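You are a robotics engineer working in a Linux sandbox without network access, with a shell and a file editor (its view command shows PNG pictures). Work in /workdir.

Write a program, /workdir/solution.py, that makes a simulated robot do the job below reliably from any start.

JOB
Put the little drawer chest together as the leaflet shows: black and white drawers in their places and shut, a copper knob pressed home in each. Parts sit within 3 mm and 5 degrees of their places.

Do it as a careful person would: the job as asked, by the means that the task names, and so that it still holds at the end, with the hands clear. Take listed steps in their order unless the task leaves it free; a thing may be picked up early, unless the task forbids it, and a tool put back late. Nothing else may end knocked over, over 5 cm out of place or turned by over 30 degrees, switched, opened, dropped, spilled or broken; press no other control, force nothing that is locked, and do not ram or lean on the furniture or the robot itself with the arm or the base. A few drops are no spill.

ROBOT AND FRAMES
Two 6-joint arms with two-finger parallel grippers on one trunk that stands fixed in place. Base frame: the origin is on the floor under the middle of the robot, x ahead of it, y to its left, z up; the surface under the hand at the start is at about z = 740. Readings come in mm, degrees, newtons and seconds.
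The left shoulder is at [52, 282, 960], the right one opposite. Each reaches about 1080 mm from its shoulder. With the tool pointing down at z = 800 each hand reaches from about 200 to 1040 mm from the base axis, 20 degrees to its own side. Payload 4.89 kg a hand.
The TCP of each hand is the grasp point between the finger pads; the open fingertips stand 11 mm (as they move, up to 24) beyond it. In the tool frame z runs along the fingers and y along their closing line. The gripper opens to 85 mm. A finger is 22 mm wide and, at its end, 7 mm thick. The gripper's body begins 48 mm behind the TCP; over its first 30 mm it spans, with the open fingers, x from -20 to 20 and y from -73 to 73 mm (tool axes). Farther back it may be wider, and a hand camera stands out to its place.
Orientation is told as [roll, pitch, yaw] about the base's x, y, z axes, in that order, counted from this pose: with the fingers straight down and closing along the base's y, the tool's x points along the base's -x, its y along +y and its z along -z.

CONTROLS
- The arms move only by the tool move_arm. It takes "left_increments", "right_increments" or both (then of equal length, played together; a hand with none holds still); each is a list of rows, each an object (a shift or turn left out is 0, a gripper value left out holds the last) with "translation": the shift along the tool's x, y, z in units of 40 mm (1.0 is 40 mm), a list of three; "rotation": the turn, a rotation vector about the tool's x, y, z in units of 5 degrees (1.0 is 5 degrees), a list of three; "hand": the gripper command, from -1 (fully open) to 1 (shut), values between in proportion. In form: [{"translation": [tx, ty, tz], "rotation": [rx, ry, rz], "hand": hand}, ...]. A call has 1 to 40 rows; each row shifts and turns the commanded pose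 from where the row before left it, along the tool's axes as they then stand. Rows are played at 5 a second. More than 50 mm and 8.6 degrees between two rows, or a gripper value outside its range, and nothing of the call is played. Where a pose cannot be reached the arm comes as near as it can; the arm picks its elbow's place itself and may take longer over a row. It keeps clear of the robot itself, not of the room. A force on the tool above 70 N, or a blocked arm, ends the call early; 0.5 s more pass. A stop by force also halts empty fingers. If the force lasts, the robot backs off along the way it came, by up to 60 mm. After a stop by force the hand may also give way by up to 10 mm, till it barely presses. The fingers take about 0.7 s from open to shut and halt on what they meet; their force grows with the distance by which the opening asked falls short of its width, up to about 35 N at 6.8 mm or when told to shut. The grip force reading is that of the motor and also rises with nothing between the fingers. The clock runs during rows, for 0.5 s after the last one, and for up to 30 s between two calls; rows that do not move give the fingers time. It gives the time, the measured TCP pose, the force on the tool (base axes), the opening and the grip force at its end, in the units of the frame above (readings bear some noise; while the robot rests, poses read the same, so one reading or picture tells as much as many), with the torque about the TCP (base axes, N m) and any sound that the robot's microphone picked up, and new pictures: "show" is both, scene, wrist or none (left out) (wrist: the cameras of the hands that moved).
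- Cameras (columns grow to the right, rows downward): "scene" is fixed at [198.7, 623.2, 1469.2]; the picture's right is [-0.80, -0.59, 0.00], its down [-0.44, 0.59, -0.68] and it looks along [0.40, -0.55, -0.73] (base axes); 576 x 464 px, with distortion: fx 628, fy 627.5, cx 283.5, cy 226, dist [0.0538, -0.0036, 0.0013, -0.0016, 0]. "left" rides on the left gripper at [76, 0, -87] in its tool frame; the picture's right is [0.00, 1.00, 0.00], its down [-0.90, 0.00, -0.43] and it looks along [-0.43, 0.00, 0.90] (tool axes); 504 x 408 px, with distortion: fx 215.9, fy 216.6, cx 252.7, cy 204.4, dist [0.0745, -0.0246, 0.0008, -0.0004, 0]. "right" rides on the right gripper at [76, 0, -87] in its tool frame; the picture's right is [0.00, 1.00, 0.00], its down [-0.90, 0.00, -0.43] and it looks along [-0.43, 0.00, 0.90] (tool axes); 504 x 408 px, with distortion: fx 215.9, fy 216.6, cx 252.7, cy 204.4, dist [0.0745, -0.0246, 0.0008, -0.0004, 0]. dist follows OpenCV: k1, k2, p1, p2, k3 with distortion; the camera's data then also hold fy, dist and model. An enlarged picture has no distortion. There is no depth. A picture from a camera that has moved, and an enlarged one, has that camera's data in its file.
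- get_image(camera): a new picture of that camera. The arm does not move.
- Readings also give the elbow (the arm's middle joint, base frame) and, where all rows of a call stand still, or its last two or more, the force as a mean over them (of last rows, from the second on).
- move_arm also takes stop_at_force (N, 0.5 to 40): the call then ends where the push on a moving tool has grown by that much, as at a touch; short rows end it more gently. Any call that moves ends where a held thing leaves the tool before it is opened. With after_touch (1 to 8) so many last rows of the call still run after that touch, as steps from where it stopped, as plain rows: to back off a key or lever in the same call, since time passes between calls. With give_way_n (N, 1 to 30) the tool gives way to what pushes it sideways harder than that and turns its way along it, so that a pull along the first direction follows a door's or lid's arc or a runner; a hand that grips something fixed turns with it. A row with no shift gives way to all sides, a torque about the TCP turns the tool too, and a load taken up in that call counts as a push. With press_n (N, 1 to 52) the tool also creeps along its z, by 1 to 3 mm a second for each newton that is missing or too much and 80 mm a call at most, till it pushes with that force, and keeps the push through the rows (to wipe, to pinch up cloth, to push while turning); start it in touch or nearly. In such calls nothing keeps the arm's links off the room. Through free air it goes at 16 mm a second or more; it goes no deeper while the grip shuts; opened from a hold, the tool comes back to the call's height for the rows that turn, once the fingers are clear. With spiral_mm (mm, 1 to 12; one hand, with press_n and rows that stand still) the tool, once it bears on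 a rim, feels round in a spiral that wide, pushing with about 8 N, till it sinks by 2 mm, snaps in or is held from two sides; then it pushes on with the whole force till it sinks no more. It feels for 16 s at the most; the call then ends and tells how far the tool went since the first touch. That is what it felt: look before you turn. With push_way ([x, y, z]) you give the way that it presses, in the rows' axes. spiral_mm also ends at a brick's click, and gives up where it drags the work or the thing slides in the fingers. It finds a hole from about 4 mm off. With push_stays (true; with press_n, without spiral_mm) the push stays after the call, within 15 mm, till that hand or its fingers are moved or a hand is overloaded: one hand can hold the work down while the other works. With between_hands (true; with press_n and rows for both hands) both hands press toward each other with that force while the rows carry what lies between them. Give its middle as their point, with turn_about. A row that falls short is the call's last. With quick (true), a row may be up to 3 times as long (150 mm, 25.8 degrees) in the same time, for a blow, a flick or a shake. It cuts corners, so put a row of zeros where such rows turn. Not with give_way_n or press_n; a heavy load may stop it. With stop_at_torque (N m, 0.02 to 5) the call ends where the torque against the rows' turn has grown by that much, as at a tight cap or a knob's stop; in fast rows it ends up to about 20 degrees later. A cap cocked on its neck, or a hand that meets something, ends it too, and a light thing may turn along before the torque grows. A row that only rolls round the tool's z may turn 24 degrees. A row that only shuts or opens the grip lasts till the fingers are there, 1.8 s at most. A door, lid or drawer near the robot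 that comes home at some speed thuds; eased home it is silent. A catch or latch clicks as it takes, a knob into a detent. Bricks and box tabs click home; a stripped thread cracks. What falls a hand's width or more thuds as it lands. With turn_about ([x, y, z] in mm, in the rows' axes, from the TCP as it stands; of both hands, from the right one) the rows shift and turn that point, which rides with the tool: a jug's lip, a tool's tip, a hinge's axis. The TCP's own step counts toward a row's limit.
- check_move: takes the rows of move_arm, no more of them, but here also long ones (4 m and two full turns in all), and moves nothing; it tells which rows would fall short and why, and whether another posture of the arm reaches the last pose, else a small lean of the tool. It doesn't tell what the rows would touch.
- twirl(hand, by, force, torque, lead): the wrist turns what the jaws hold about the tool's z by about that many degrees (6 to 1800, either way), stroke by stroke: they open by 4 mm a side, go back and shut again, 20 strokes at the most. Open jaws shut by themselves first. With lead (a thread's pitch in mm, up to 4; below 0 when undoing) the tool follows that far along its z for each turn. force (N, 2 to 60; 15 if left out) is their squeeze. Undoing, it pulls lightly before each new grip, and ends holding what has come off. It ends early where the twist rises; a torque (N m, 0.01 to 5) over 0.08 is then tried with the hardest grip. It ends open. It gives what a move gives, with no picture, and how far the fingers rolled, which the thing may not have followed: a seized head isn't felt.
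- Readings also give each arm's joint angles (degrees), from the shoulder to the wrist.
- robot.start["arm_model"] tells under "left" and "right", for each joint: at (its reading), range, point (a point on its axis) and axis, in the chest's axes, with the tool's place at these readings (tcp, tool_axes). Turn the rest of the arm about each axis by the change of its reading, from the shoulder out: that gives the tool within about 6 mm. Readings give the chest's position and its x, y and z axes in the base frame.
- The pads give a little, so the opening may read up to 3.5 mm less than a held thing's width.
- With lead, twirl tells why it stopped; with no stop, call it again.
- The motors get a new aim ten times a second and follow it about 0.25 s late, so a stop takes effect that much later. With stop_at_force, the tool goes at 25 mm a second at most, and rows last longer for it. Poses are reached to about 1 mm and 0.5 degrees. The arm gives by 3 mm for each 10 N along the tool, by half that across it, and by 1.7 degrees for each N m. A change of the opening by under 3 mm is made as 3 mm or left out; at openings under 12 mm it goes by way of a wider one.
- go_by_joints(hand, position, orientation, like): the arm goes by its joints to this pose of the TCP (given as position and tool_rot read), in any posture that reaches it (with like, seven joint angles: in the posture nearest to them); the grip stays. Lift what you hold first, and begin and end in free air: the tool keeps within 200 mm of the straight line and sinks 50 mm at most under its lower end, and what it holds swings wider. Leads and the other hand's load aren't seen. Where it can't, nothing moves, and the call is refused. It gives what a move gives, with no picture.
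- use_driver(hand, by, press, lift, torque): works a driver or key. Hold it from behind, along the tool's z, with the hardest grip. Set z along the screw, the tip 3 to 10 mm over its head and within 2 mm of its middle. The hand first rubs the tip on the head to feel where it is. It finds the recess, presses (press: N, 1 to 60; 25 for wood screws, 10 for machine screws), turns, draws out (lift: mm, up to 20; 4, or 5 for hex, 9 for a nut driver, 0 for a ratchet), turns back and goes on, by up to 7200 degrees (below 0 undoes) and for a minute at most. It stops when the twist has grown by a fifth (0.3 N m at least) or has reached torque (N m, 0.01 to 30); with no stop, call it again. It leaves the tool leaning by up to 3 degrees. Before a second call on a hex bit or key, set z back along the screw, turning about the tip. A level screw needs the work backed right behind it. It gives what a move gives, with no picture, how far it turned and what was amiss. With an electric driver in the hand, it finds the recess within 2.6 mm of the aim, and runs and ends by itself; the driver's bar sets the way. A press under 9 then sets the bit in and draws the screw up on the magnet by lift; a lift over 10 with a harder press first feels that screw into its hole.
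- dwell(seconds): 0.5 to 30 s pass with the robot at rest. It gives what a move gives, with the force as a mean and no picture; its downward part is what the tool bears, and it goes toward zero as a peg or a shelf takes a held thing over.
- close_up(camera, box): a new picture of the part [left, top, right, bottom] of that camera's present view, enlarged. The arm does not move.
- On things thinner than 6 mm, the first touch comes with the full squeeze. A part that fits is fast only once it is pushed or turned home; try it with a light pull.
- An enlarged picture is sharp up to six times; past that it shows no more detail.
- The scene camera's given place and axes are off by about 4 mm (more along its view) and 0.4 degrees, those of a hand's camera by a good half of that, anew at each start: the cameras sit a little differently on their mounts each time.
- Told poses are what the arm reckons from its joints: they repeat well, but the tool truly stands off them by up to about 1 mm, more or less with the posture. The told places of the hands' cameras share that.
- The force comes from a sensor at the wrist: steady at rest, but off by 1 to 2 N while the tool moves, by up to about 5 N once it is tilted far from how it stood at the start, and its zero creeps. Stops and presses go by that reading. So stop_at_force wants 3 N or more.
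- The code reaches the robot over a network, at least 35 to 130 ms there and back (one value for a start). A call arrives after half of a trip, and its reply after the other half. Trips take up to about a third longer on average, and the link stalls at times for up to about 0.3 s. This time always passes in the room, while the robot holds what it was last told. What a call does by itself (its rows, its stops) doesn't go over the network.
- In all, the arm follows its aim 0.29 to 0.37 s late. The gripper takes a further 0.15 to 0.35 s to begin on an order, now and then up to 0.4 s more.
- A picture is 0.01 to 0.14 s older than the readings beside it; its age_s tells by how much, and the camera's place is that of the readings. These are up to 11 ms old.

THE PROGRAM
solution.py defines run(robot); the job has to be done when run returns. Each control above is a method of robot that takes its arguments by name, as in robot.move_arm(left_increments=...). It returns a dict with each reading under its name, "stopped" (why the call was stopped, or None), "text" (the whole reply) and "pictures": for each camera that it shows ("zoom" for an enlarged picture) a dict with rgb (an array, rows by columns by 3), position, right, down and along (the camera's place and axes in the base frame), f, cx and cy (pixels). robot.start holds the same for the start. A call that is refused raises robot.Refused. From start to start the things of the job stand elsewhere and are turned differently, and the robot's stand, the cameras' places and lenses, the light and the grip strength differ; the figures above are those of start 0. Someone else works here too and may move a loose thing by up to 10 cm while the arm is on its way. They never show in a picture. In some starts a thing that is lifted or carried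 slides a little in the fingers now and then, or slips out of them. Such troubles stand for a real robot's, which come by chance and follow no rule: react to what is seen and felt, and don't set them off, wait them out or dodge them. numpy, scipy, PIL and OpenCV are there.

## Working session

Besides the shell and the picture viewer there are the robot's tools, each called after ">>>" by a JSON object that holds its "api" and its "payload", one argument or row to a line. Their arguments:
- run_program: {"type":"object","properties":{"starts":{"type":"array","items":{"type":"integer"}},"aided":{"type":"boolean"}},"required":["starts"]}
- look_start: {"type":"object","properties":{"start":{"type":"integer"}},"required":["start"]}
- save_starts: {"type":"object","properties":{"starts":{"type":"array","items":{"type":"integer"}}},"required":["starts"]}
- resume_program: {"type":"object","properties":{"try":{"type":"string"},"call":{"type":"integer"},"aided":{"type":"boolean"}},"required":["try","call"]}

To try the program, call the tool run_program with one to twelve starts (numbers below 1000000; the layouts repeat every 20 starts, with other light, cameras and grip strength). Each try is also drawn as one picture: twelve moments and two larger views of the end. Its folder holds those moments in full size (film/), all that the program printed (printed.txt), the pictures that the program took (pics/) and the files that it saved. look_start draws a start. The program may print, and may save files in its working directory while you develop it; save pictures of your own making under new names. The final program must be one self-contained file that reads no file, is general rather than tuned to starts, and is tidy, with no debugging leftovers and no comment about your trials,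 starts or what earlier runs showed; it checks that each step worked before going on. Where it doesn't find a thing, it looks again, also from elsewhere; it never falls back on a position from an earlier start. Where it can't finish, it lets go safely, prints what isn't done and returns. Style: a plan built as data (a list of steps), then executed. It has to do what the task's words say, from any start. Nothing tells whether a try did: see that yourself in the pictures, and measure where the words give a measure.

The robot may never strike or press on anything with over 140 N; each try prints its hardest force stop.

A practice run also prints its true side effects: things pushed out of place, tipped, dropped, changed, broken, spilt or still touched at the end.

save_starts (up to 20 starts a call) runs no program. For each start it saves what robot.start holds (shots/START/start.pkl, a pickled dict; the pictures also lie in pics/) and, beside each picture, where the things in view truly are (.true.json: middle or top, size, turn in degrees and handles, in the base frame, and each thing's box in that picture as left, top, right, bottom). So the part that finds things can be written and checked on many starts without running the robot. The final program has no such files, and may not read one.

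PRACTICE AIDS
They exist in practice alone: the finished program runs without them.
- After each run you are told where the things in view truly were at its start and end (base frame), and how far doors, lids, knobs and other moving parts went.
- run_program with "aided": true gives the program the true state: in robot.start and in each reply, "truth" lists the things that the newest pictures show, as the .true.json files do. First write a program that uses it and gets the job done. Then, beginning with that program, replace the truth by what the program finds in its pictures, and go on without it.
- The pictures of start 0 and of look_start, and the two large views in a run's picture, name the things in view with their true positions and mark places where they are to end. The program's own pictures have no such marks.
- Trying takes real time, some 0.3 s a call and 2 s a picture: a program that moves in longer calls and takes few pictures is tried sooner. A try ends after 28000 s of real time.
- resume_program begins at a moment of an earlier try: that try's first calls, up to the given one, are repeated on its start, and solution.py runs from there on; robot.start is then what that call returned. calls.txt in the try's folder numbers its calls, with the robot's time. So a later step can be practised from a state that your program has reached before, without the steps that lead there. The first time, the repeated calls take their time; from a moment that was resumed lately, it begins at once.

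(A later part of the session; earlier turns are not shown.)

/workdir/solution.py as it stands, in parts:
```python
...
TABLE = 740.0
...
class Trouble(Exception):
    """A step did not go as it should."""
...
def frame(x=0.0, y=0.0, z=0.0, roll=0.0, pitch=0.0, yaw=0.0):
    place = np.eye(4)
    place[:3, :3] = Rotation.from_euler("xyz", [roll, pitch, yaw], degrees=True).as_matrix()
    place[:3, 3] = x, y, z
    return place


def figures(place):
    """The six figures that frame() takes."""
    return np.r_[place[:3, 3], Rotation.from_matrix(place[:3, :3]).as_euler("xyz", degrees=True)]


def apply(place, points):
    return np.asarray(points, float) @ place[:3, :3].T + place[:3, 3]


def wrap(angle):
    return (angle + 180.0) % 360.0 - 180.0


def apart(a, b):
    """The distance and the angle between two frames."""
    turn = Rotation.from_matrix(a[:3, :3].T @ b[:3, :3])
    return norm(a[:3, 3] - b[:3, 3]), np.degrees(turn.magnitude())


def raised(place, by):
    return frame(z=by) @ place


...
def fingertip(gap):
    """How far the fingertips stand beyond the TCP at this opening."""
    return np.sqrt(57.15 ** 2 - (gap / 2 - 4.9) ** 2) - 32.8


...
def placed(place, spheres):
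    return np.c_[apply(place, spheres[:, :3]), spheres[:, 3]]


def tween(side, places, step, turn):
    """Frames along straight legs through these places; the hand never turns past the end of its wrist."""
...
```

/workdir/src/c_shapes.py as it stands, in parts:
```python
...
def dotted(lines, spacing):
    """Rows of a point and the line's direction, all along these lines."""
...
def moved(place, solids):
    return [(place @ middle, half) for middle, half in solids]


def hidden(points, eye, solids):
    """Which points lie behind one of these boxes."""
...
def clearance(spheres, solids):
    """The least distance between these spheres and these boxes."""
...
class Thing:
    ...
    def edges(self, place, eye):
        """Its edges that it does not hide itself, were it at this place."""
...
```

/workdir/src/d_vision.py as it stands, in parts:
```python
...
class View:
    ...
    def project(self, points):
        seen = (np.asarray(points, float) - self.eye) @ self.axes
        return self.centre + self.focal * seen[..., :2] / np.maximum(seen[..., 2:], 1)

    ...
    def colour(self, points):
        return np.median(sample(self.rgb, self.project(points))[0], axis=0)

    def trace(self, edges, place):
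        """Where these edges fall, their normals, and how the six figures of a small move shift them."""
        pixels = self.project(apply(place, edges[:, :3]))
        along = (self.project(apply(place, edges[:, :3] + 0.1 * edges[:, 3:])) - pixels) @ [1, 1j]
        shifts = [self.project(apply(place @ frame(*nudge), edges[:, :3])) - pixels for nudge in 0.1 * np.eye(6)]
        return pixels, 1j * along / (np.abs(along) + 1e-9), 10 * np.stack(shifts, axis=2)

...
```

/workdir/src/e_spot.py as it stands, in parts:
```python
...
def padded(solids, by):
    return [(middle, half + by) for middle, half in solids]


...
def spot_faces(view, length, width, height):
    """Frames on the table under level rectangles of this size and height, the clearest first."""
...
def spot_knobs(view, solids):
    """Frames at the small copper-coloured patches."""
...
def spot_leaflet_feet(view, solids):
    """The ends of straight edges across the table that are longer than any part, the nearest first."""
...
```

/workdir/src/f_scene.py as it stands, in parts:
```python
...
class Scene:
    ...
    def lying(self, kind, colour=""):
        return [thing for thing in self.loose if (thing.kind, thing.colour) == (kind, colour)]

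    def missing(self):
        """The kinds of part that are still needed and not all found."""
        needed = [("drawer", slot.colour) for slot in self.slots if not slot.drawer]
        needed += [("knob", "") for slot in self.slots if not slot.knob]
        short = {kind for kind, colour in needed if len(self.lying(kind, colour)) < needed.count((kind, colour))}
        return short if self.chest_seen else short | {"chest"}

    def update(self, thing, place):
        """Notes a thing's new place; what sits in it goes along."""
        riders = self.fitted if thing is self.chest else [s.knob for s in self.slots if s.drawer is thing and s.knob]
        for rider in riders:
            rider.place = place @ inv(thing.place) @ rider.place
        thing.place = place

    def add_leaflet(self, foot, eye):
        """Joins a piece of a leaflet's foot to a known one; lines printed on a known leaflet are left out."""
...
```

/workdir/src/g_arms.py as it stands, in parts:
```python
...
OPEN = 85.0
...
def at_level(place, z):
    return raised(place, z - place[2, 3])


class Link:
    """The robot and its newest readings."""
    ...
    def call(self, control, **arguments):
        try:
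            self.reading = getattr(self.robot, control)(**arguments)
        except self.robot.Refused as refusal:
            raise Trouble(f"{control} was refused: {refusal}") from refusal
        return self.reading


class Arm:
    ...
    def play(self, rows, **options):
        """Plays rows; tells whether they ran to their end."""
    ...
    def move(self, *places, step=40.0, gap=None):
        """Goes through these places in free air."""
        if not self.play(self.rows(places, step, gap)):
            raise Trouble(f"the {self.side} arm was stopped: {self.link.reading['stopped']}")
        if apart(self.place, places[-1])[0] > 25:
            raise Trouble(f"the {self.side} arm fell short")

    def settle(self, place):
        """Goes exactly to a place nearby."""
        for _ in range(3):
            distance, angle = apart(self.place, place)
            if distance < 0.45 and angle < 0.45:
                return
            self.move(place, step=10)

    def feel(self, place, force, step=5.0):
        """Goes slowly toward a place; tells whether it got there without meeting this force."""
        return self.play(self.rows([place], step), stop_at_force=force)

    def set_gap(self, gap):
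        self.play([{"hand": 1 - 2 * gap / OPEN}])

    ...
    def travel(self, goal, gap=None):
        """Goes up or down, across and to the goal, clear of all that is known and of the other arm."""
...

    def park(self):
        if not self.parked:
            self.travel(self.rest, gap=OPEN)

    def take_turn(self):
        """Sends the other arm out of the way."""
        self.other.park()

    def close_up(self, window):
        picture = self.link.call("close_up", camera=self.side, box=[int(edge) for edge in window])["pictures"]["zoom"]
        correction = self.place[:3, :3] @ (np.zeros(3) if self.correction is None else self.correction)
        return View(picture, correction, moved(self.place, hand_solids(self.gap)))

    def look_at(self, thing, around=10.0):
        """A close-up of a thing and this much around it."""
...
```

```bash
cd /workdir; cat > src/h_job.py <<'E'
# ---------------------------------------------------------------- finding the things

OVERVIEWS = [(side, frame(x, y * SIDES[side], 1120)) for stops in (
    ((500, 370), (700, 370), (700, 120), (500, 120)), ((600, 250), (780, 200), (600, 20), (400, 150)))
    for side in SIDES for x, y in stops]
WORK_AREA = np.array([(250, -520), (960, 600)])
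GOOD_MATCH = {"chest": 0.55, "drawer": 0.55, "knob": 0.42, "block": 0.7}
ON_TABLE = (8, 8, 1, 0, 0, 8)
IN_HAND = (9, 1, 9, 0.7, 12, 0.7)


def resting(kind, place):
    x, y, *_, yaw = figures(place)
    return frame(x, y, TABLE + RESTING_HEIGHT[kind], yaw=yaw)


class Job:
    """The robot, its two arms and what it knows."""

    def __init__(self, robot):
        self.link, self.scene = Link(robot), Scene()
        self.left, self.right = (Arm(side, self.link, self.scene) for side in SIDES)
        self.left.other, self.right.other = self.right, self.left
        self.arms = {"left": self.left, "right": self.right}
        self.surveyed = self.inspected = False

    def nearest_arms(self, place):
        return (self.left, self.right) if place[1, 3] > 40 else (self.right, self.left)

    def best_fit(self, view, thing, guesses, span):
        solids = view.solids + self.scene.solids(without=[thing])
        return max((view.fit(thing.edges, guess, span, solids) for guess in guesses), key=lambda fit: fit[1])

    def measure(self, arm, thing, span=ON_TABLE, guesses=None, view=None):
        """Finds the exact place of a thing that is about where it is thought to be."""
        view = view or arm.look_at(thing)
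        if guesses is None:
            guesses = [resting(thing.kind, thing.place) if span is ON_TABLE else thing.place]
        place, match = self.best_fit(view, thing, guesses, span)
        if match < GOOD_MATCH[thing.kind]:
            raise Trouble(f"the {thing.kind} is not where it was expected")
        self.scene.update(thing, place)
        if thing is arm.held:
            arm.in_hand = inv(arm.place) @ place
        return view


def park(job):
    for arm in sorted(job.arms.values(), key=lambda arm: -SIDES[arm.side] * arm.place[1, 3]):
        arm.park()


def calibrate(job):
    park(job)
    for arm in job.arms.values():
        if arm.correction is None:
            arm.move(arm.rest @ frame(*np.random.uniform(-30, 30, 2)), gap=OPEN)
            arm.calibrate()


def drawer_colour(view, drawer):
    walls = view.colour(apply(drawer.place, [(x, y, 40) for x in range(-40, 41, 5) for y in (-26.7, 0, 26.7)]))
    return "white" if walls.mean() > 0.85 * np.median(view.rgb) else "black"


def examine(job, arm, kind, guess):
    """Takes a close look at something that was spotted, and notes it if it is what it seemed."""
    scene, thing = job.scene, Thing(kind, guess)
    view = arm.look_at(thing, around=14)
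    turns = range(0, 360, 30) if kind == "knob" else (0, 180)
    span = (10, 10, 1, 0, 0, 18) if kind == "knob" else (9, 9, 1, 0, 0, 7)
    thing.place, match = job.best_fit(view, thing, [guess @ frame(yaw=turn) for turn in turns], span)
    if match < GOOD_MATCH[kind] or clearance(placed(thing.place, thing.points), scene.solids()) < -6:
        return
    if kind == "chest":
        if apart(thing.place, scene.chest.place)[1] > 90:
            thing.place = thing.place @ frame(yaw=180)
        scene.update(scene.chest, thing.place)
        scene.chest_seen, scene.front_known = True, False
    else:
        thing.colour = drawer_colour(view, thing) if kind == "drawer" else ""
        scene.loose.append(thing)


def scan(job, arm):
    """Notes all new things that show from where the hand is."""
    scene, view = job.scene, arm.close_up([84, 0, 420, 272])

    def try_out(kind, guesses, height):
        for guess in guesses:
            inside = ((WORK_AREA[0] < guess[:2, 3]) & (guess[:2, 3] < WORK_AREA[1])).all()
            wanted = kind in scene.missing() or (kind == "block" and not scene.lying("block"))
            if inside and wanted and not hidden(apply(guess, [(0, 0, height)]), view.eye, padded(scene.solids(), 3))[0]:
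                examine(job, arm, kind, guess)

    for foot in spot_leaflet_feet(view, view.solids + [solid for thing in scene.things for solid in thing.solids]):
        scene.add_leaflet(foot, view.eye)
    for kind, face in TOP_FACES.items():
        try_out(kind, spot_faces(view, *face), face[2])
    try_out("knob", spot_knobs(view, view.solids + scene.solids()), 0)


def survey(job):
    """Looks over the whole table afresh, and from more places while something is missing."""
    scene = job.scene
    scene.loose, scene.chest_seen = [], False
    for count, (side, place) in enumerate(OVERVIEWS):
        if count >= len(OVERVIEWS) / 2 and not scene.missing():
            break
        arm = job.arms[side]
        arm.take_turn()
        arm.travel(place, gap=OPEN)
        scan(job, arm)
    if scene.missing():
        raise Trouble("not found: " + ", ".join(sorted(scene.missing())))
    job.surveyed = True


def face_chest(job, side_on, arms):
    """Brings a hand to where its camera sees that face of the chest; gives the arm."""
    for arm, back in itertools.product(arms, (130, 90, 50)):
        place = job.scene.chest.place @ frame(yaw=side_on) @ frame(-back, 0, 190, pitch=-back / 6)
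        if arm.room(place, OPEN, job.scene.solids()) > 10:
            arm.take_turn()
            arm.travel(place, gap=OPEN)
            return arm
    raise Trouble("no hand can get a view of the chest")


def find_front(job):
    """Looks at the long face of the chest that is nearer to the robot: it has the openings or it has not."""
    scene, chest = job.scene, job.scene.chest
    turn = 0 if chest.place[0, 0] > 0 else 180
    arm = face_chest(job, turn, job.nearest_arms(chest.place))
    view = job.measure(arm, chest)
    if not scene.fitted:
        openings = dotted(CUBBY_LINES, 3)
        facing = chest.place @ frame(yaw=turn)
        openings = openings[~hidden(apply(facing, openings[:, :3]), view.eye, view.solids + scene.solids([chest]))]
        is_front = view.match(*view.trace(openings, facing)[:2], 1.5)[0] > 0.2
        chest.place = facing if is_front else facing @ frame(yaw=180)
    scene.front_known = True


E
cat > src/i_carry.py <<'E'
# ---------------------------------------------------------------- picking up and putting down

OPENING = {"drawer": 74.0, "knob": 40.0}


def grip(kind, pitch, yaw=0):
    """The hand's frame in the frame of a thing that it takes with this lean."""
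    if kind == "drawer":
        tips = frame(-13, 0, 14, pitch=pitch, yaw=yaw)
    else:
        tips = frame(-7.5, 0, -8.3 + 11 * np.sin(np.radians(abs(pitch))), pitch=pitch, yaw=yaw)
    return tips @ frame(z=fingertip(GRIP_WIDTH[kind]))


FITTING_GRIP = {"drawer": grip("drawer", -25), "knob": grip("knob", -20)}
SPARE_GRIPS = {kind: [grip(kind, pitch, yaw) for pitch in (0, -25, 25) for yaw in (0, 180)] for kind in OPENING}


def grip_room(job, arm, thing, hold, place=None, solids=()):
    """How much room a hand has to take a thing this way, where it lies or at another place."""
    hand = (thing.place if place is None else place) @ hold
    solids = job.scene.solids(without=[thing]) + list(solids)
    return min(arm.room(raised(hand, lift), OPENING[thing.kind], solids) for lift in (0, 140))


def fitting_arms(job, thing, place=None, solids=()):
    """The arms that can take a thing in the way needed to fit it; the left arm backs the chest for the knobs."""
    arms = [job.right] if thing.kind == "knob" else job.nearest_arms(thing.place if place is None else place)
    return [arm for arm in arms if grip_room(job, arm, thing, FITTING_GRIP[thing.kind], place, solids) > 4]


def pick_up(job, arm, thing, hold):
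    arm.take_turn()
    arm.travel(raised(thing.place @ hold, 60), gap=OPENING[thing.kind])
    job.measure(arm, thing)
    for _ in range(3):
        hand = thing.place @ hold
        arm.move(at_level(hand, max(arm.place[2, 3], hand[2, 3] + 3)), step=10)
        if not arm.feel(hand, force=7):
            if arm.place[2, 3] > hand[2, 3] + 3:
                raise Trouble(f"the fingers met something above the {thing.kind}")
            arm.move(raised(arm.place, 1.5))
        job.measure(arm, thing)
        x, y, _, _, _, yaw = figures(inv(thing.place) @ arm.place @ inv(hold))
        if abs(x) < 1.5 and abs(y) < 2.5 and abs(yaw) < 4:
            break
    else:
        raise Trouble(f"the fingers do not come level with the {thing.kind}")
    arm.set_gap(0)
    if abs(arm.gap - GRIP_WIDTH[thing.kind]) > 2.5:
        raise Trouble(f"the fingers did not close on the {thing.kind}")
    x, _, z, _, pitch, _ = figures(inv(thing.place) @ arm.place)
    arm.held, arm.in_hand = thing, inv(frame(x, 0, z, pitch=pitch, yaw=figures(hold)[5]))
    arm.move(raised(arm.place, 12), step=6)
    measure_held(job, arm)


def measure_held(job, arm):
    job.measure(arm, arm.held, IN_HAND)


def free_spot(job, arm, thing, hold, keep_out):
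    """A place near by to put a thing down, out of the way and turned so that it can be taken for fitting."""
    solids = job.scene.solids(without=[thing]) + keep_out
    spots = []
    for x, y in itertools.product(range(380, 781, 25), range(-290, 481, 25)):
        spot = resting(thing.kind, frame(x, y))
        room = clearance(placed(spot, thing.points), solids)
        if room > 12:
            spots.append((apart(spot, thing.place)[0] - 4 * min(room, 45), spot))
    chest_to_be = keep_out[:1]
    for _, spot in sorted(spots, key=lambda entry: entry[0]):
        if grip_room(job, arm, thing, hold, spot) > 6 and fitting_arms(job, thing, spot, chest_to_be):
            return spot
    return None


def put_down(job, arm, spot):
    thing = arm.held
    arm.travel(raised(spot @ inv(arm.in_hand), 12))
    measure_held(job, arm)
    hand = spot @ inv(arm.in_hand)
    arm.move(raised(hand, 6), step=6)
    arm.feel(raised(hand, -0.7), force=4, step=1.5)
    arm.held = None
    arm.set_gap(OPENING[thing.kind])
    arm.move(raised(arm.place, 60), step=15)
    job.measure(arm, thing)


def relocate(job, thing, keep_out):
    """Moves a part out of these boxes, to where a hand can take it for fitting."""
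    ways = [(grip_room(job, arm, thing, hold), arm, hold)
            for hold in SPARE_GRIPS[thing.kind] for arm in job.nearest_arms(thing.place)]
    for room, arm, hold in sorted(ways, key=lambda way: -min(way[0], 8)):
        spot = free_spot(job, arm, thing, hold, keep_out) if room > -2 else None
        if spot is not None:
            pick_up(job, arm, thing, hold)
            return put_down(job, arm, spot)
    raise Trouble(f"no hand can move the {thing.kind}")


def fetch(job, kind, colour=""):
    """Takes the handiest part of this kind in the fitting grip and gives the arm; or gives None after moving one."""
    chest = job.scene.chest.place
    parts = sorted(job.scene.lying(kind, colour), key=lambda part: apart(part.place, chest @ frame(-120))[0])
    if not parts:
        raise Trouble(f"no {kind} is left")
    for part in parts:
        for arm in fitting_arms(job, part):
            pick_up(job, arm, part, FITTING_GRIP[kind])
            return arm
    job.turns += 1
    relocate(job, parts[job.turns % len(parts)], work_space(chest))
    return None


E
cat > src/j_chest.py <<'E'
# ---------------------------------------------------------------- standing the chest where both arms can work

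SITE_X, SITE_Y = (500, 640), (10, 190)


def work_space(site):
    """The boxes that the chest at this site, and the parts on their way into it, take up."""
    return moved(site, [box(-56, 66, -70, 70, 0, CHEST_TOP), box(-175, 0, -76, 76, 0, 60)])


def backstop(chest, slot, standoff):
    """The left hand with its fingers behind the chest, in line with this slot's knob."""
    tips = frame(CHEST_BACK + standoff, slot.y, slot.z + HOLE_HEIGHT, pitch=15)
    return chest @ tips @ frame(11, 0, fingertip(OPENING["knob"]) - 4)


def fixed_solids(scene):
    return scene.solids(without=[thing for thing in scene.things if thing.kind != "block"])


def good_site(job, site):
    x, y, *_, yaw = figures(site)
    if not (SITE_X[0] - 25 < x < SITE_X[1] + 25 and SITE_Y[0] - 25 < y < SITE_Y[1] + 25 and abs(yaw) < 12):
        return False
    solids = fixed_solids(job.scene)
    return not in_the_way(job.scene.lying("block"), work_space(site)[1:]) and all(
        job.left.room(backstop(site, slot, 15), OPENING["knob"], solids) > 5 for slot in job.scene.slots)


def in_the_way(things, solids):
    return [thing for thing in things if clearance(placed(thing.place, thing.points), solids) < 0]


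def slide_and_turn(start, site):
    """The chest's places as it is slid to the site and then turned there."""
    start, site = figures(resting("chest", start)), figures(site)
    slid, turned = np.r_[site[:3], start[3:]], np.r_[site[:5], start[5] + wrap(site[5] - start[5])]
    slide = np.linspace(start, slid, int(norm(slid - start) / 25) + 2)
    turn = np.linspace(slid, turned, int(abs(turned[5] - slid[5]) / 10) + 2)
    return [frame(*mark) for mark in np.r_[slide, turn[1:]]]


def choose_site(job):
    """The site that asks for the least moving of things; gives it with the boxes that must be clear."""
    scene, here = job.scene, job.scene.chest.place
    front = -75 if any(slot.knob for slot in scene.slots) else -55
    options = []
    for x, y in itertools.product(np.linspace(*SITE_X, 8), np.linspace(*SITE_Y, 10)):
        site = frame(x, y, TABLE)
        if good_site(job, site):
            sweep = [moved(place, [box(front, 55, -71, 71, 0, 60)])[0] for place in slide_and_turn(here, site)[1:]]
            keep_out = padded(work_space(site), 8) + sweep
            blocking = in_the_way(scene.loose, keep_out)
            cost = apart(here, site)[0] + sum(2000 if thing.kind == "block" else 120 for thing in blocking)
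            options.append((cost, site, keep_out))
    if not options:
        raise Trouble("there is no room for the chest")
    return min(options, key=lambda option: option[0])[1:]


def chest_ready(job):
    scene = job.scene
    parts = [thing for thing in scene.loose if thing.kind != "block"]
    return good_site(job, scene.chest.place) and not in_the_way(parts, work_space(scene.chest.place)[1:])


def guide_chest(job, site):
    """Slides and turns the chest with the open fingers pressed on its top."""
    scene, chest = job.scene, job.scene.chest
    solids = scene.solids(without=[chest])
    for arm, turn in itertools.product(job.nearest_arms(chest.place), (0, 180)):
        hold = frame(z=CHEST_TOP + fingertip(OPEN), yaw=turn)
        if all(arm.room(place @ hold, OPEN, solids) > 5 for place in slide_and_turn(chest.place, site)):
            break
    else:
        raise Trouble("no hand can turn the chest")
    arm.take_turn()
    arm.travel(raised(chest.place @ hold, 90), gap=OPEN)
    job.measure(arm, chest)
    arm.move(raised(chest.place @ hold, 25), step=20)
    job.measure(arm, chest)
    if arm.feel(raised(chest.place @ hold, -6), force=4, step=3):
        raise Trouble("the fingers did not meet the chest's top")
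    touch = arm.place[2, 3]
    arm.play([{}] * 6, press_n=13)
    path = [at_level(place @ hold, arm.place[2, 3]) for place in slide_and_turn(chest.place, site)[1:]]
    rows = [step for step in arm.rows(path, step=7) if norm(step.get("translation", 0)) + norm(step.get("rotation", 0)) > 1e-3]
    arm.play(rows, press_n=13)
    scene.update(chest, resting("chest", arm.place @ inv(hold)))
    arm.move(at_level(arm.place, touch + 15), step=4)
    arm.move(raised(arm.place, 75))
    job.measure(arm, chest)
    scene.front_known = False


def set_up_chest(job):
    """Makes room and brings the chest to a site, one thing at a time."""
    scene = job.scene
    stays = good_site(job, scene.chest.place)
    site, keep_out = (None, padded(work_space(scene.chest.place), 8)) if stays else choose_site(job)
    blocking = [thing for thing in in_the_way(scene.loose, keep_out) if thing.kind != "block"]
    if blocking:
        job.turns += 1
        relocate(job, blocking[job.turns % len(blocking)], keep_out)
    elif not stays:
        guide_chest(job, site)


E
cat > src/k_fit.py <<'E'
# ---------------------------------------------------------------- the drawers

IN_CHEST = (5, 1.01, 1.01, 0.3, 0.7, 0.7)


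def drawer_out(job, slot):
    """How far a drawer stands out from shut."""
    return -(inv(slot.seat(job.scene.chest)) @ slot.drawer.place)[0, 3]


def knob_out(slot):
    """How far a knob stands out from home."""
    return -(inv(slot.drawer.place @ KNOB_HOME) @ slot.knob.place)[0, 3]


def pusher(face):
    """The shut hand whose leading fingertips touch this point, pushing along its x."""
    return face @ frame(pitch=-28) @ frame(-11, 0, fingertip(0) - 2)


def measure_drawer(job, arm, slot, doubt=0.0):
    """Finds the chest and how far this slot's drawer is in it, give or take the doubt."""
    scene = job.scene
    job.measure(arm, scene.chest)
    seat, out = slot.seat(scene.chest), drawer_out(job, slot)
    job.measure(arm, slot.drawer, IN_CHEST, [seat @ frame(-out + shift) for shift in np.arange(-doubt, doubt + 1, 8)])


def insert_drawer(job, slot):
    scene, chest = job.scene, job.scene.chest
    arm = fetch(job, "drawer", slot.colour)
    if not arm:
        return
    drawer = arm.held

    def hand(out):
        return slot.seat(chest) @ frame(-out, 0, 1.1) @ inv(arm.in_hand)

    arm.travel(hand(112))
    for out in (104, 97):
        job.measure(arm, chest)
        measure_held(job, arm)
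        arm.move(hand(out), step=10)
    arm.settle(hand(97))
    fingers = apply(inv(arm.in_hand), [11, 0, -fingertip(GRIP_WIDTH["drawer"])])[0]
    out = max(fingers - DRAWER_FRONT + 3, 35)
    before = chest.place
    went_in = arm.feel(hand(out), force=7, step=3)
    try:
        job.measure(arm, chest)
        measure_held(job, arm)
        if not went_in or apart(chest.place, before)[0] > 5:
            raise Trouble("the drawer did not go in")
    except Trouble:
        arm.move(raised(arm.place, 0) @ arm.in_hand @ frame(-65) @ inv(arm.in_hand), step=8)
        raise
    scene.loose.remove(drawer)
    arm.held, slot.drawer = None, drawer
    arm.set_gap(68)
    arm.move(chest.place @ frame(-60, 0, 12) @ inv(chest.place) @ arm.place, step=10)


def shut_drawer(job, slot):
    """Pushes a drawer in, on its front or on its knob, till the chest just begins to slide."""
    scene = job.scene
    arm = next((arm for arm in job.arms.values() if not arm.parked), job.right)
    spot = KNOB_HOME @ frame(KNOB_END - knob_out(slot)) if slot.knob else frame(DRAWER_FRONT, 0, 31)

    def hand(out):
        return pusher(slot.seat(scene.chest) @ frame(-out) @ spot)

    arm.take_turn()
    arm.hop(hand(drawer_out(job, slot) + 25), gap=0)
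    measure_drawer(job, arm, slot)
    arm.move(hand(drawer_out(job, slot) + 5), step=10)
    arm.feel(hand(-2), force=8, step=4)
    arm.move(hand(30), step=10)
    scene.update(slot.drawer, slot.seat(scene.chest))
    measure_drawer(job, arm, slot, doubt=8)
    job.inspected = False


# ---------------------------------------------------------------- the knobs

def place_backstop(job, slot):
    arm, chest = job.left, job.scene.chest.place
    arm.travel(raised(backstop(chest, slot, 14), 95), gap=OPENING["knob"])
    if not arm.feel(backstop(chest, slot, 14), force=7):
        raise Trouble("the left hand met something behind the chest")
    job.measure(job.right, job.scene.chest)
    arm.move(backstop(job.scene.chest.place, slot, 2), step=3)
    arm.settle(backstop(job.scene.chest.place, slot, 2))


def along_chest(job, place, by):
    return frame(*job.scene.chest.place[:3, 0] * by) @ place


def push(job, arm, distance, force):
    """Pushes toward the backstop till the force has grown by this much; tells whether a snap was heard."""
    arm.feel(along_chest(job, arm.place, distance), force, step=1.2)
    return "snap" in arm.heard


def ease_off(job, arm):
    """Draws back till the hand barely presses."""
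    for _ in range(4):
        force = -np.dot(job.link.call("dwell", seconds=0.5)[f"{arm.side}_ft_force"], job.scene.chest.place[:3, 0])
        if force < 6:
            return
        arm.move(along_chest(job, arm.place, -0.5 * (force - 2)), step=2)


def withdraw_backstop(job):
    job.left.move(along_chest(job, job.left.place, 14), step=5)
    job.left.park()


def measure_knob(job, arm, slot, doubt=0.0):
    measure_drawer(job, arm, slot)
    home, out = slot.drawer.place @ KNOB_HOME, knob_out(slot)
    job.measure(arm, slot.knob, (4, 1.01, 1.01, 0, 2, 2), [home @ frame(-out + shift) for shift in (-doubt, 0, doubt)])


def insert_knob(job, slot):
    scene, arm = job.scene, fetch(job, "knob")
    if not arm:
        return
    knob = arm.held

    def hand(out):
        x, y, z, *_ = figures(inv(scene.chest.place) @ slot.drawer.place @ KNOB_HOME)
        return scene.chest.place @ frame(x - out, y, z) @ inv(arm.in_hand)

    arm.travel(hand(45))
    measure_drawer(job, arm, slot)
    place_backstop(job, slot)
    for out in (30, 14):
        measure_drawer(job, arm, slot)
        measure_held(job, arm)
        arm.move(hand(out), step=5)
    arm.settle(hand(14))
    slot.pressed = push(job, arm, 45, force=24)
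    ease_off(job, arm)
    scene.update(scene.chest, along_chest(job, scene.chest.place, 4))
    try:
        measure_drawer(job, arm, slot)
        measure_held(job, arm)
        if not slot.pressed and -(inv(slot.drawer.place @ KNOB_HOME) @ knob.place)[0, 3] > 8.5:
            raise Trouble("the knob did not go into its hole")
    except Trouble:
        if not slot.pressed:
            arm.move(along_chest(job, arm.place, -30), step=5)
            raise
    scene.loose.remove(knob)
    arm.held, slot.knob = None, knob
    arm.set_gap(OPENING["knob"])
    arm.move(along_chest(job, arm.place, -35), step=8)
    measure_knob(job, arm, slot, doubt=4)
    if not knob_home(job, slot):
        press_home(job, slot)
    withdraw_backstop(job)
    job.inspected = False


def knob_home(job, slot):
    return slot.pressed and knob_out(slot) < 2


def press_home(job, slot):
    """Presses on a knob's end with the shut fingers, harder than a grip can."""
    arm = job.right

    def hand(out):
        return pusher(slot.drawer.place @ KNOB_HOME @ frame(KNOB_END - knob_out(slot) - out))

    arm.hop(hand(25), gap=0)
    measure_knob(job, arm, slot)
    if job.left.parked:
        place_backstop(job, slot)
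    arm.move(hand(3), step=5)
    arm.settle(hand(3))
    snapped = push(job, arm, 40, force=30) or push(job, arm, 15, force=12) or push(job, arm, 15, force=12)
    ease_off(job, arm)
    arm.move(along_chest(job, arm.place, -30), step=5)
    measure_knob(job, arm, slot, doubt=4)
    slot.pressed = snapped or knob_out(slot) < 1


def finish_knob(job, slot):
    job.right.take_turn()
    press_home(job, slot)
    withdraw_backstop(job)
    job.inspected = False


def inspect(job):
    """Measures every drawer and knob once more."""
    arm = job.right
    arm.take_turn()
    arm.hop(job.scene.chest.place @ frame(-115, 0, 75, pitch=-25), gap=OPEN)
    for slot in job.scene.slots:
        measure_knob(job, arm, slot)
    job.inspected = True


E
cat > src/l_plan.py <<'E'
# ---------------------------------------------------------------- the plan

@dataclass
class Step:
    name: str
    action: callable
    done: callable
    tries: int = 8


def make_plan(job):
    scene = job.scene

    def for_slot(slot, name, action, done):
        return Step(name.format(slot.name), lambda job: action(job, slot), lambda job: done(slot))

    plan = [Step("calibrate the cameras", calibrate, lambda job: all(a.correction is not None for a in job.arms.values())),
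            Step("find the parts", survey, lambda job: job.surveyed, tries=16),
            Step("find the chest's front", find_front, lambda job: scene.front_known, tries=30),
            Step("stand the chest facing the robot", set_up_chest, chest_ready, tries=24)]
    for slot in scene.slots:
        plan += [for_slot(slot, "put in the {} drawer", insert_drawer, lambda slot: slot.drawer),
                 for_slot(slot, "shut the {} drawer", shut_drawer, lambda slot: drawer_out(job, slot) < 1.5)]
    for slot in scene.slots:
        plan += [for_slot(slot, "put in the {} knob", insert_knob, lambda slot: slot.knob),
                 for_slot(slot, "press the {} knob home", finish_knob, lambda slot: knob_home(job, slot))]
    return plan + [Step("check the whole chest", inspect, lambda job: job.inspected),
                   Step("take the hands away", park, lambda job: job.left.parked and job.right.parked)]


def recover(job):
    """Puts down what is held, takes both hands away and forgets where the loose things were."""
    job.surveyed = job.inspected = False
    for arm in job.arms.values():
        if arm.held:
            spot = free_spot(job, arm, arm.held, inv(arm.in_hand), work_space(job.scene.chest.place))
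            put_down(job, arm, spot)
    for arm in job.arms.values():
        if not arm.parked:
            if arm.place[2, 3] < TABLE + 150:
                if arm.gap > 10:
                    arm.set_gap(min(arm.gap + 15, OPEN))
                arm.move(at_level(arm.place, TABLE + 190), step=15)
    park(job)


def run(robot):
    job = Job(robot)
    job.turns = 0
    plan = make_plan(job)
    while step := next((step for step in plan if not step.done(job)), None):
        if not step.tries:
            print("Not done:", step.name)
            return
        step.tries -= 1
        try:
            step.action(job)
        except Trouble as trouble:
            print(f"{step.name}: {trouble}")
            recover(job)
    print("The chest is put together.")
E
python - <<'E'
s=open('/workdir/src/g_arms.py').read()
s=s.replace('''    def park(self):
''','''    def hop(self, goal, gap):
        """Goes straight to a goal near by if the way is free, else over the top."""
        solids = self.scene.solids()
        way = tween(self.side, [self.place, goal], 8, 5.0)
        if any(self.room(place, width, solids, self.other.place) < 4 for place in way for width in (gap, self.gap)):
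            return self.travel(goal, gap)
        self.move(goal, step=20, gap=gap)
        self.set_gap(gap)

    def park(self):
''')
open('/workdir/src/g_arms.py','w').write(s)
E
cat > src/z_debug.py <<'E'


# ==== DEBUG (not part of the final program)
import builtins,sys,time,traceback,pickle
_log=open('log.txt','w'); _S={'n':0,'job':None,'img':0}
def L(*a): print(f"[{_S['n']}]",*a,file=_log,flush=True)
np.set_printoptions(precision=1,suppress=True,linewidth=200)
def print(*a,**k):
    builtins.print(*a,**k)
    if 'file' not in k: L('PRINT',*a)
_call=Link.call
def call(self,control,**kw):
    r=_call(self,control,**kw); _S['n']+=1
    extra=[l[:200] for l in r['text'].split('\n') if l and not l.startswith(('left_','right_','chest','t:','left joints','right joints'))] if control!='close_up' else []
    if control=='move_arm':
        h='left' if 'left_increments' in kw else 'right'
        if extra or len(kw)>1: L('   mv',h[0],{k:v for k,v in kw.items() if 'incr' not in k},np.array(r[h+'_position']),np.array(r[h+'_tool_rot']),'F',np.array(r[h+'_ft_force']),'gap',r[h+'_finger_gap'],extra)
    _S['truth']=r.get('truth') or _S.get('truth',[]) if control!='close_up' else r.get('truth',[])
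    return r
Link.call=call
_bf=Job.best_fit
def best_fit(self,view,thing,guesses,span):
    place,m=_bf(self,view,thing,guesses,span)
    nm={'chest':'chest frame','drawer':'mini drawer','knob':'copper knob','block':'knob block'}[thing.kind]
    c=apply(place,[0,0,{'chest':58,'drawer':22,'knob':0,'block':8}[thing.kind]])
    T=sorted((t for t in _S.get('truth',[]) if nm in t['name']),key=lambda t:norm(c-t['centre']))
    held=any(a.held is thing for a in self.arms.values())
    L('  fit',thing.kind,'HELD' if held else '',f'{m:.2f}',figures(place),'d',figures(inv(guesses[len(guesses)//2])@place)[[0,1,2,4,5]] if len(guesses)%2 else '',('err',c-T[0]['centre']) if T else '')
    im=view.rgb.astype('u1').copy(); E=thing.edges(place,view.eye); P=apply(place,E[:,:3]); P=P[~hidden(P,view.eye,view.solids+self.scene.solids([thing]))]
    for a in np.clip(view.project(P),-999,1999): cv2.circle(im,(int(a[0]*16),int(a[1]*16)),16,(255,0,255),-1,cv2.LINE_AA,4)
    cv2.putText(im,f"{_S['n']} {thing.kind} {m:.2f}",(5,22),0,.7,(255,0,0),2); cv2.imwrite(f"f{_S['n']:04d}_{thing.kind}.jpg",im[:,:,::-1])
    return place,m
Job.best_fit=best_fit
def _trace(name):
    f=globals()[name]
    def g(*a,**k):
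        L(name,*[getattr(x,'name',None) or getattr(x,'side',None) or (x.kind+str(x.place[:2,3].round()) if isinstance(x,Thing) else figures(x) if isinstance(x,np.ndarray) else '') for x in a[1:]],'t',a[0].link.reading['t'])
        try: r=f(*a,**k)
        except Trouble as e: L('TROUBLE in',name,e); raise
        sc=a[0].scene
        if name=='survey': L('  scene',[(t.kind,t.colour,figures(t.place)[[0,1,5]].round().tolist()) for t in sc.things],[f[:,:2].round().tolist() for f in sc.leaflets])
        if name in('shut_drawer','insert_knob','press_home','inspect'): L('  state',[(round(drawer_out(a[0],s),1),round(knob_out(s),1) if s.knob else None,s.pressed) for s in sc.slots if s.drawer])
        return r
    globals()[name]=g
for _n in 'survey find_front pick_up put_down relocate guide_chest insert_drawer shut_drawer insert_knob press_home inspect recover place_backstop'.split(): _trace(_n)
E
cat > mk.sh <<'E'
#!/bin/bash
# mk.sh [final]
cd /workdir; if [ "$1" = final ]; then cat src/[a-w]_*.py > solution.py; else cat src/[a-w]_*.py src/z_debug.py > solution.py; fi
python -m py_compile solution.py && wc -l solution.py
E
chmod +x mk.sh; ./mk.sh
```

```text
1400 solution.py
```

>>> {"api": "run_program", "payload": {
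  "starts": [119],
  "aided": true
}}

```text
start 119: the program crashed; ended at 9 s after 4 calls; force stops 0; side effects: none; picture: runs/013_start119/film.png
truly, at the start (base frame, mm): chest frame middle [571.0, 98.0, 798.0], turned -77.0 degrees; black mini drawer middle [547.0, 348.0, 762.0], turned -69.0 degrees; white mini drawer middle [453.0, 224.0, 762.0], turned -95.0 degrees; white mini drawer middle [497.0, -90.0, 762.0], turned -90.0 degrees; black mini drawer middle [568.0, -203.0, 762.0], turned -84.0 degrees; copper knob middle [722.0, -18.0, 750.0], turned 60.0 degrees; copper knob middle [746.0, -151.0, 750.0], turned 67.0 degrees; copper knob middle [469.0, 114.0, 750.0], turned -120.0 degrees; copper knob middle [681.0, 163.0, 750.0], turned -18.0 degrees; knob block middle [690.0, -150.0, 748.0], turned -90.0 degrees; steel ball middle [702.0, -451.0, 762.0], turned 90.0 degrees; steel ball middle [748.0, -451.0, 762.0], turned 90.0 degrees
truly, at the end (base frame, mm): chest frame middle [571.0, 98.0, 798.0], turned -77.0 degrees; black mini drawer middle [547.0, 348.0, 762.0], turned -69.0 degrees; white mini drawer middle [453.0, 224.0, 762.0], turned -95.0 degrees; white mini drawer middle [497.0, -90.0, 762.0], turned -90.0 degrees; black mini drawer middle [568.0, -203.0, 762.0], turned -84.0 degrees; copper knob middle [722.0, -18.0, 750.0], turned 60.0 degrees; copper knob middle [746.0, -151.0, 750.0], turned 67.0 degrees; copper knob middle [469.0, 114.0, 750.0], turned -120.0 degrees; copper knob middle [681.0, 163.0, 750.0], turned -18.0 degrees; ball cage middle [560.0, -510.0, 752.0], turned -80.0 degrees; turntable base middle [570.0, -760.0, 778.0], turned -90.0 degrees
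Traceback (most recent call last):
  File "solution.py", line 1351, in run
    step.action(job)
    ~~~~~~~~~~~^^^^^
  File "solution.py", line 777, in calibrate
    arm.calibrate()
    ~~~~~~~~~~~~~^^
  File "solution.py", line 714, in calibrate
    place, match = self.close_up([112, 160, 392, 387]).fit(lambda *_: edges, self.place, (8, 8, 8, 0.3, 0.3, 0.3))
                   ~~~~~~~~~~~~~^^^^^^^^^^^^^^^^^^^^^^
  File "solution.py", line 696, in close_up
    correction = self.place[:3, :3] @ (np.zeros(3) if self.correction is None else self.correction)
                 ^^^^^^^^^^
  File "solution.py", line 580, in place
    return frame(*self.reads("position"), *self.reads("tool_rot"))
                  ~~~~~~~~~~^^^^^^^^^^^^
  File "solution.py", line 576, in reads
    return self.link.reading[f"{self.side}_{name}"]
           ~~~~~~~~~~~~~~~~~^^^^^^^^^^^^^^^^^^^^^^^
KeyError: 'left_position'
```

```bash
cd /workdir; wc -l src/*; python - <<'E'
s=open('/workdir/src/g_arms.py').read()
s=s.replace("self.reading = getattr(self.robot, control)(**arguments)","self.reading = {**self.reading, **getattr(self.robot, control)(**arguments)}")
open('/workdir/src/g_arms.py','w').write(s)
E
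./mk.sh
```

```text
   57 src/a_base.py
   64 src/b_arm.py
  150 src/c_shapes.py
  106 src/d_vision.py
   79 src/e_spot.py
   74 src/f_scene.py
  189 src/g_arms.py
  144 src/h_job.py
  117 src/i_carry.py
  108 src/j_chest.py
  206 src/k_fit.py
   61 src/l_plan.py
   40 src/x_collect.py
   45 src/z_debug.py
 1440 total
1400 solution.py
```

>>> {"api": "run_program", "payload": {
  "starts": [119],
  "aided": true
}}

```text
start 119: the program crashed; ended at 706 s after 372 calls; force stops 0; side effects: none; picture: runs/014_start119/film.png
truly, at the start (base frame, mm): chest frame middle [571.0, 98.0, 798.0], turned -77.0 degrees; black mini drawer middle [547.0, 348.0, 762.0], turned -69.0 degrees; white mini drawer middle [453.0, 224.0, 762.0], turned -95.0 degrees; white mini drawer middle [497.0, -90.0, 762.0], turned -90.0 degrees; black mini drawer middle [568.0, -203.0, 762.0], turned -84.0 degrees; copper knob middle [722.0, -18.0, 750.0], turned 60.0 degrees; copper knob middle [746.0, -151.0, 750.0], turned 67.0 degrees; copper knob middle [469.0, 114.0, 750.0], turned -120.0 degrees; copper knob middle [681.0, 163.0, 750.0], turned -18.0 degrees; knob block middle [690.0, -150.0, 748.0], turned -90.0 degrees; steel ball middle [702.0, -451.0, 762.0], turned 90.0 degrees; steel ball middle [748.0, -451.0, 762.0], turned 90.0 degrees
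truly, at the end (base frame, mm): chest frame middle [580.0, 90.0, 798.0], turned -89.0 degrees; black mini drawer middle [595.0, 258.0, 762.0], turned -100.0 degrees; white mini drawer middle [453.0, 224.0, 762.0], turned -95.0 degrees; white mini drawer middle [497.0, -90.0, 762.0], turned -90.0 degrees; black mini drawer middle [568.0, -203.0, 762.0], turned -84.0 degrees; copper knob middle [722.0, -18.0, 750.0], turned 60.0 degrees; copper knob middle [746.0, -151.0, 750.0], turned 67.0 degrees; copper knob middle [379.0, -74.0, 750.0], turned -89.0 degrees; copper knob middle [681.0, 163.0, 750.0], turned -18.0 degrees; drawer chest leaflet middle [889.0, 90.0, 873.0], turned -90.0 degrees; ball cage middle [560.0, -510.0, 752.0], turned -80.0 degrees; knob block middle [690.0, -150.0, 748.0], turned -90.0 degrees; turntable base middle [570.0, -760.0, 778.0], turned -90.0 degrees
put in the bottom left drawer: the drawer slipped out of the left hand
put in the bottom left drawer: the chest is not where it was expected
put in the bottom left drawer: the chest is not where it was expected
put in the bottom left drawer: the chest is not where it was expected
put in the bottom left drawer: the chest is not where it was expected
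put in the bottom left drawer: the chest is not where it was expected
put in the bottom left drawer: the chest is not where it was expected
Traceback (most recent call last):
  File "solution.py", line 1351, in run
    step.action(job)
    ~~~~~~~~~~~^^^^^
  File "solution.py", line 1309, in <lambda>
    return Step(name.format(slot.name), lambda job: action(job, slot), lambda job: done(slot))
                                                    ~~~~~~^^^^^^^^^^^
  File "solution.py", line 1393, in g
    try: r=f(*a,**k)
           ~^^^^^^^^
  File "solution.py", line 1129, in insert_drawer
    job.measure(arm, chest)
    ~~~~~~~~~~~^^^^^^^^^^^^
  File "solution.py", line 760, in measure
    raise Trouble(f"the {thing.kind} is not where it was expected")
<run_path>.Trouble: the chest is not where it was expected

During handling of the above exception, another exception occurred:

Traceback (most recent call last):
  File "solution.py", line 1354, in run
    recover(job)
    ~~~~~~~^^^^^
  File "solution.py", line 1393, in g
    try: r=f(*a,**k)
           ~^^^^^^^^
  File "solution.py", line 1331, in recover
    put_down(job, arm, spot)
    ~~~~~~~~^^^^^^^^^^^^^^^^
  File "solution.py", line 1393, in g
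    try: r=f(*a,**k)
           ~^^^^^^^^
  File "solution.py", line 943, in put_down
    arm.travel(raised(spot @ inv(arm.in_hand), 12))
    ~~~~~~~~~~^^^^^^^^^^^^^^^^^^^^^^^^^^^^^^^^^^^^^
  File "solution.py", line 674, in travel
    return self.move(*route, goal, step=25 if self.held else 40, gap=gap)
           ~~~~~~~~~^^^^^^^^^^^^^^^^^^^^^^^^^^^^^^^^^^^^^^^^^^^^^^^^^^^^^
  File "solution.py", line 624, in move
    if not self.play(self.rows(places, step, gap)):
           ~~~~~~~~~^^^^^^^^^^^^^^^^^^^^^^^^^^^^^^
  File "solution.py", line 612, in play
    raise Trouble(f"the {kind} slipped out of the {self.side} hand")
<run_path>.Trouble: the drawer slipped out of the left hand
```

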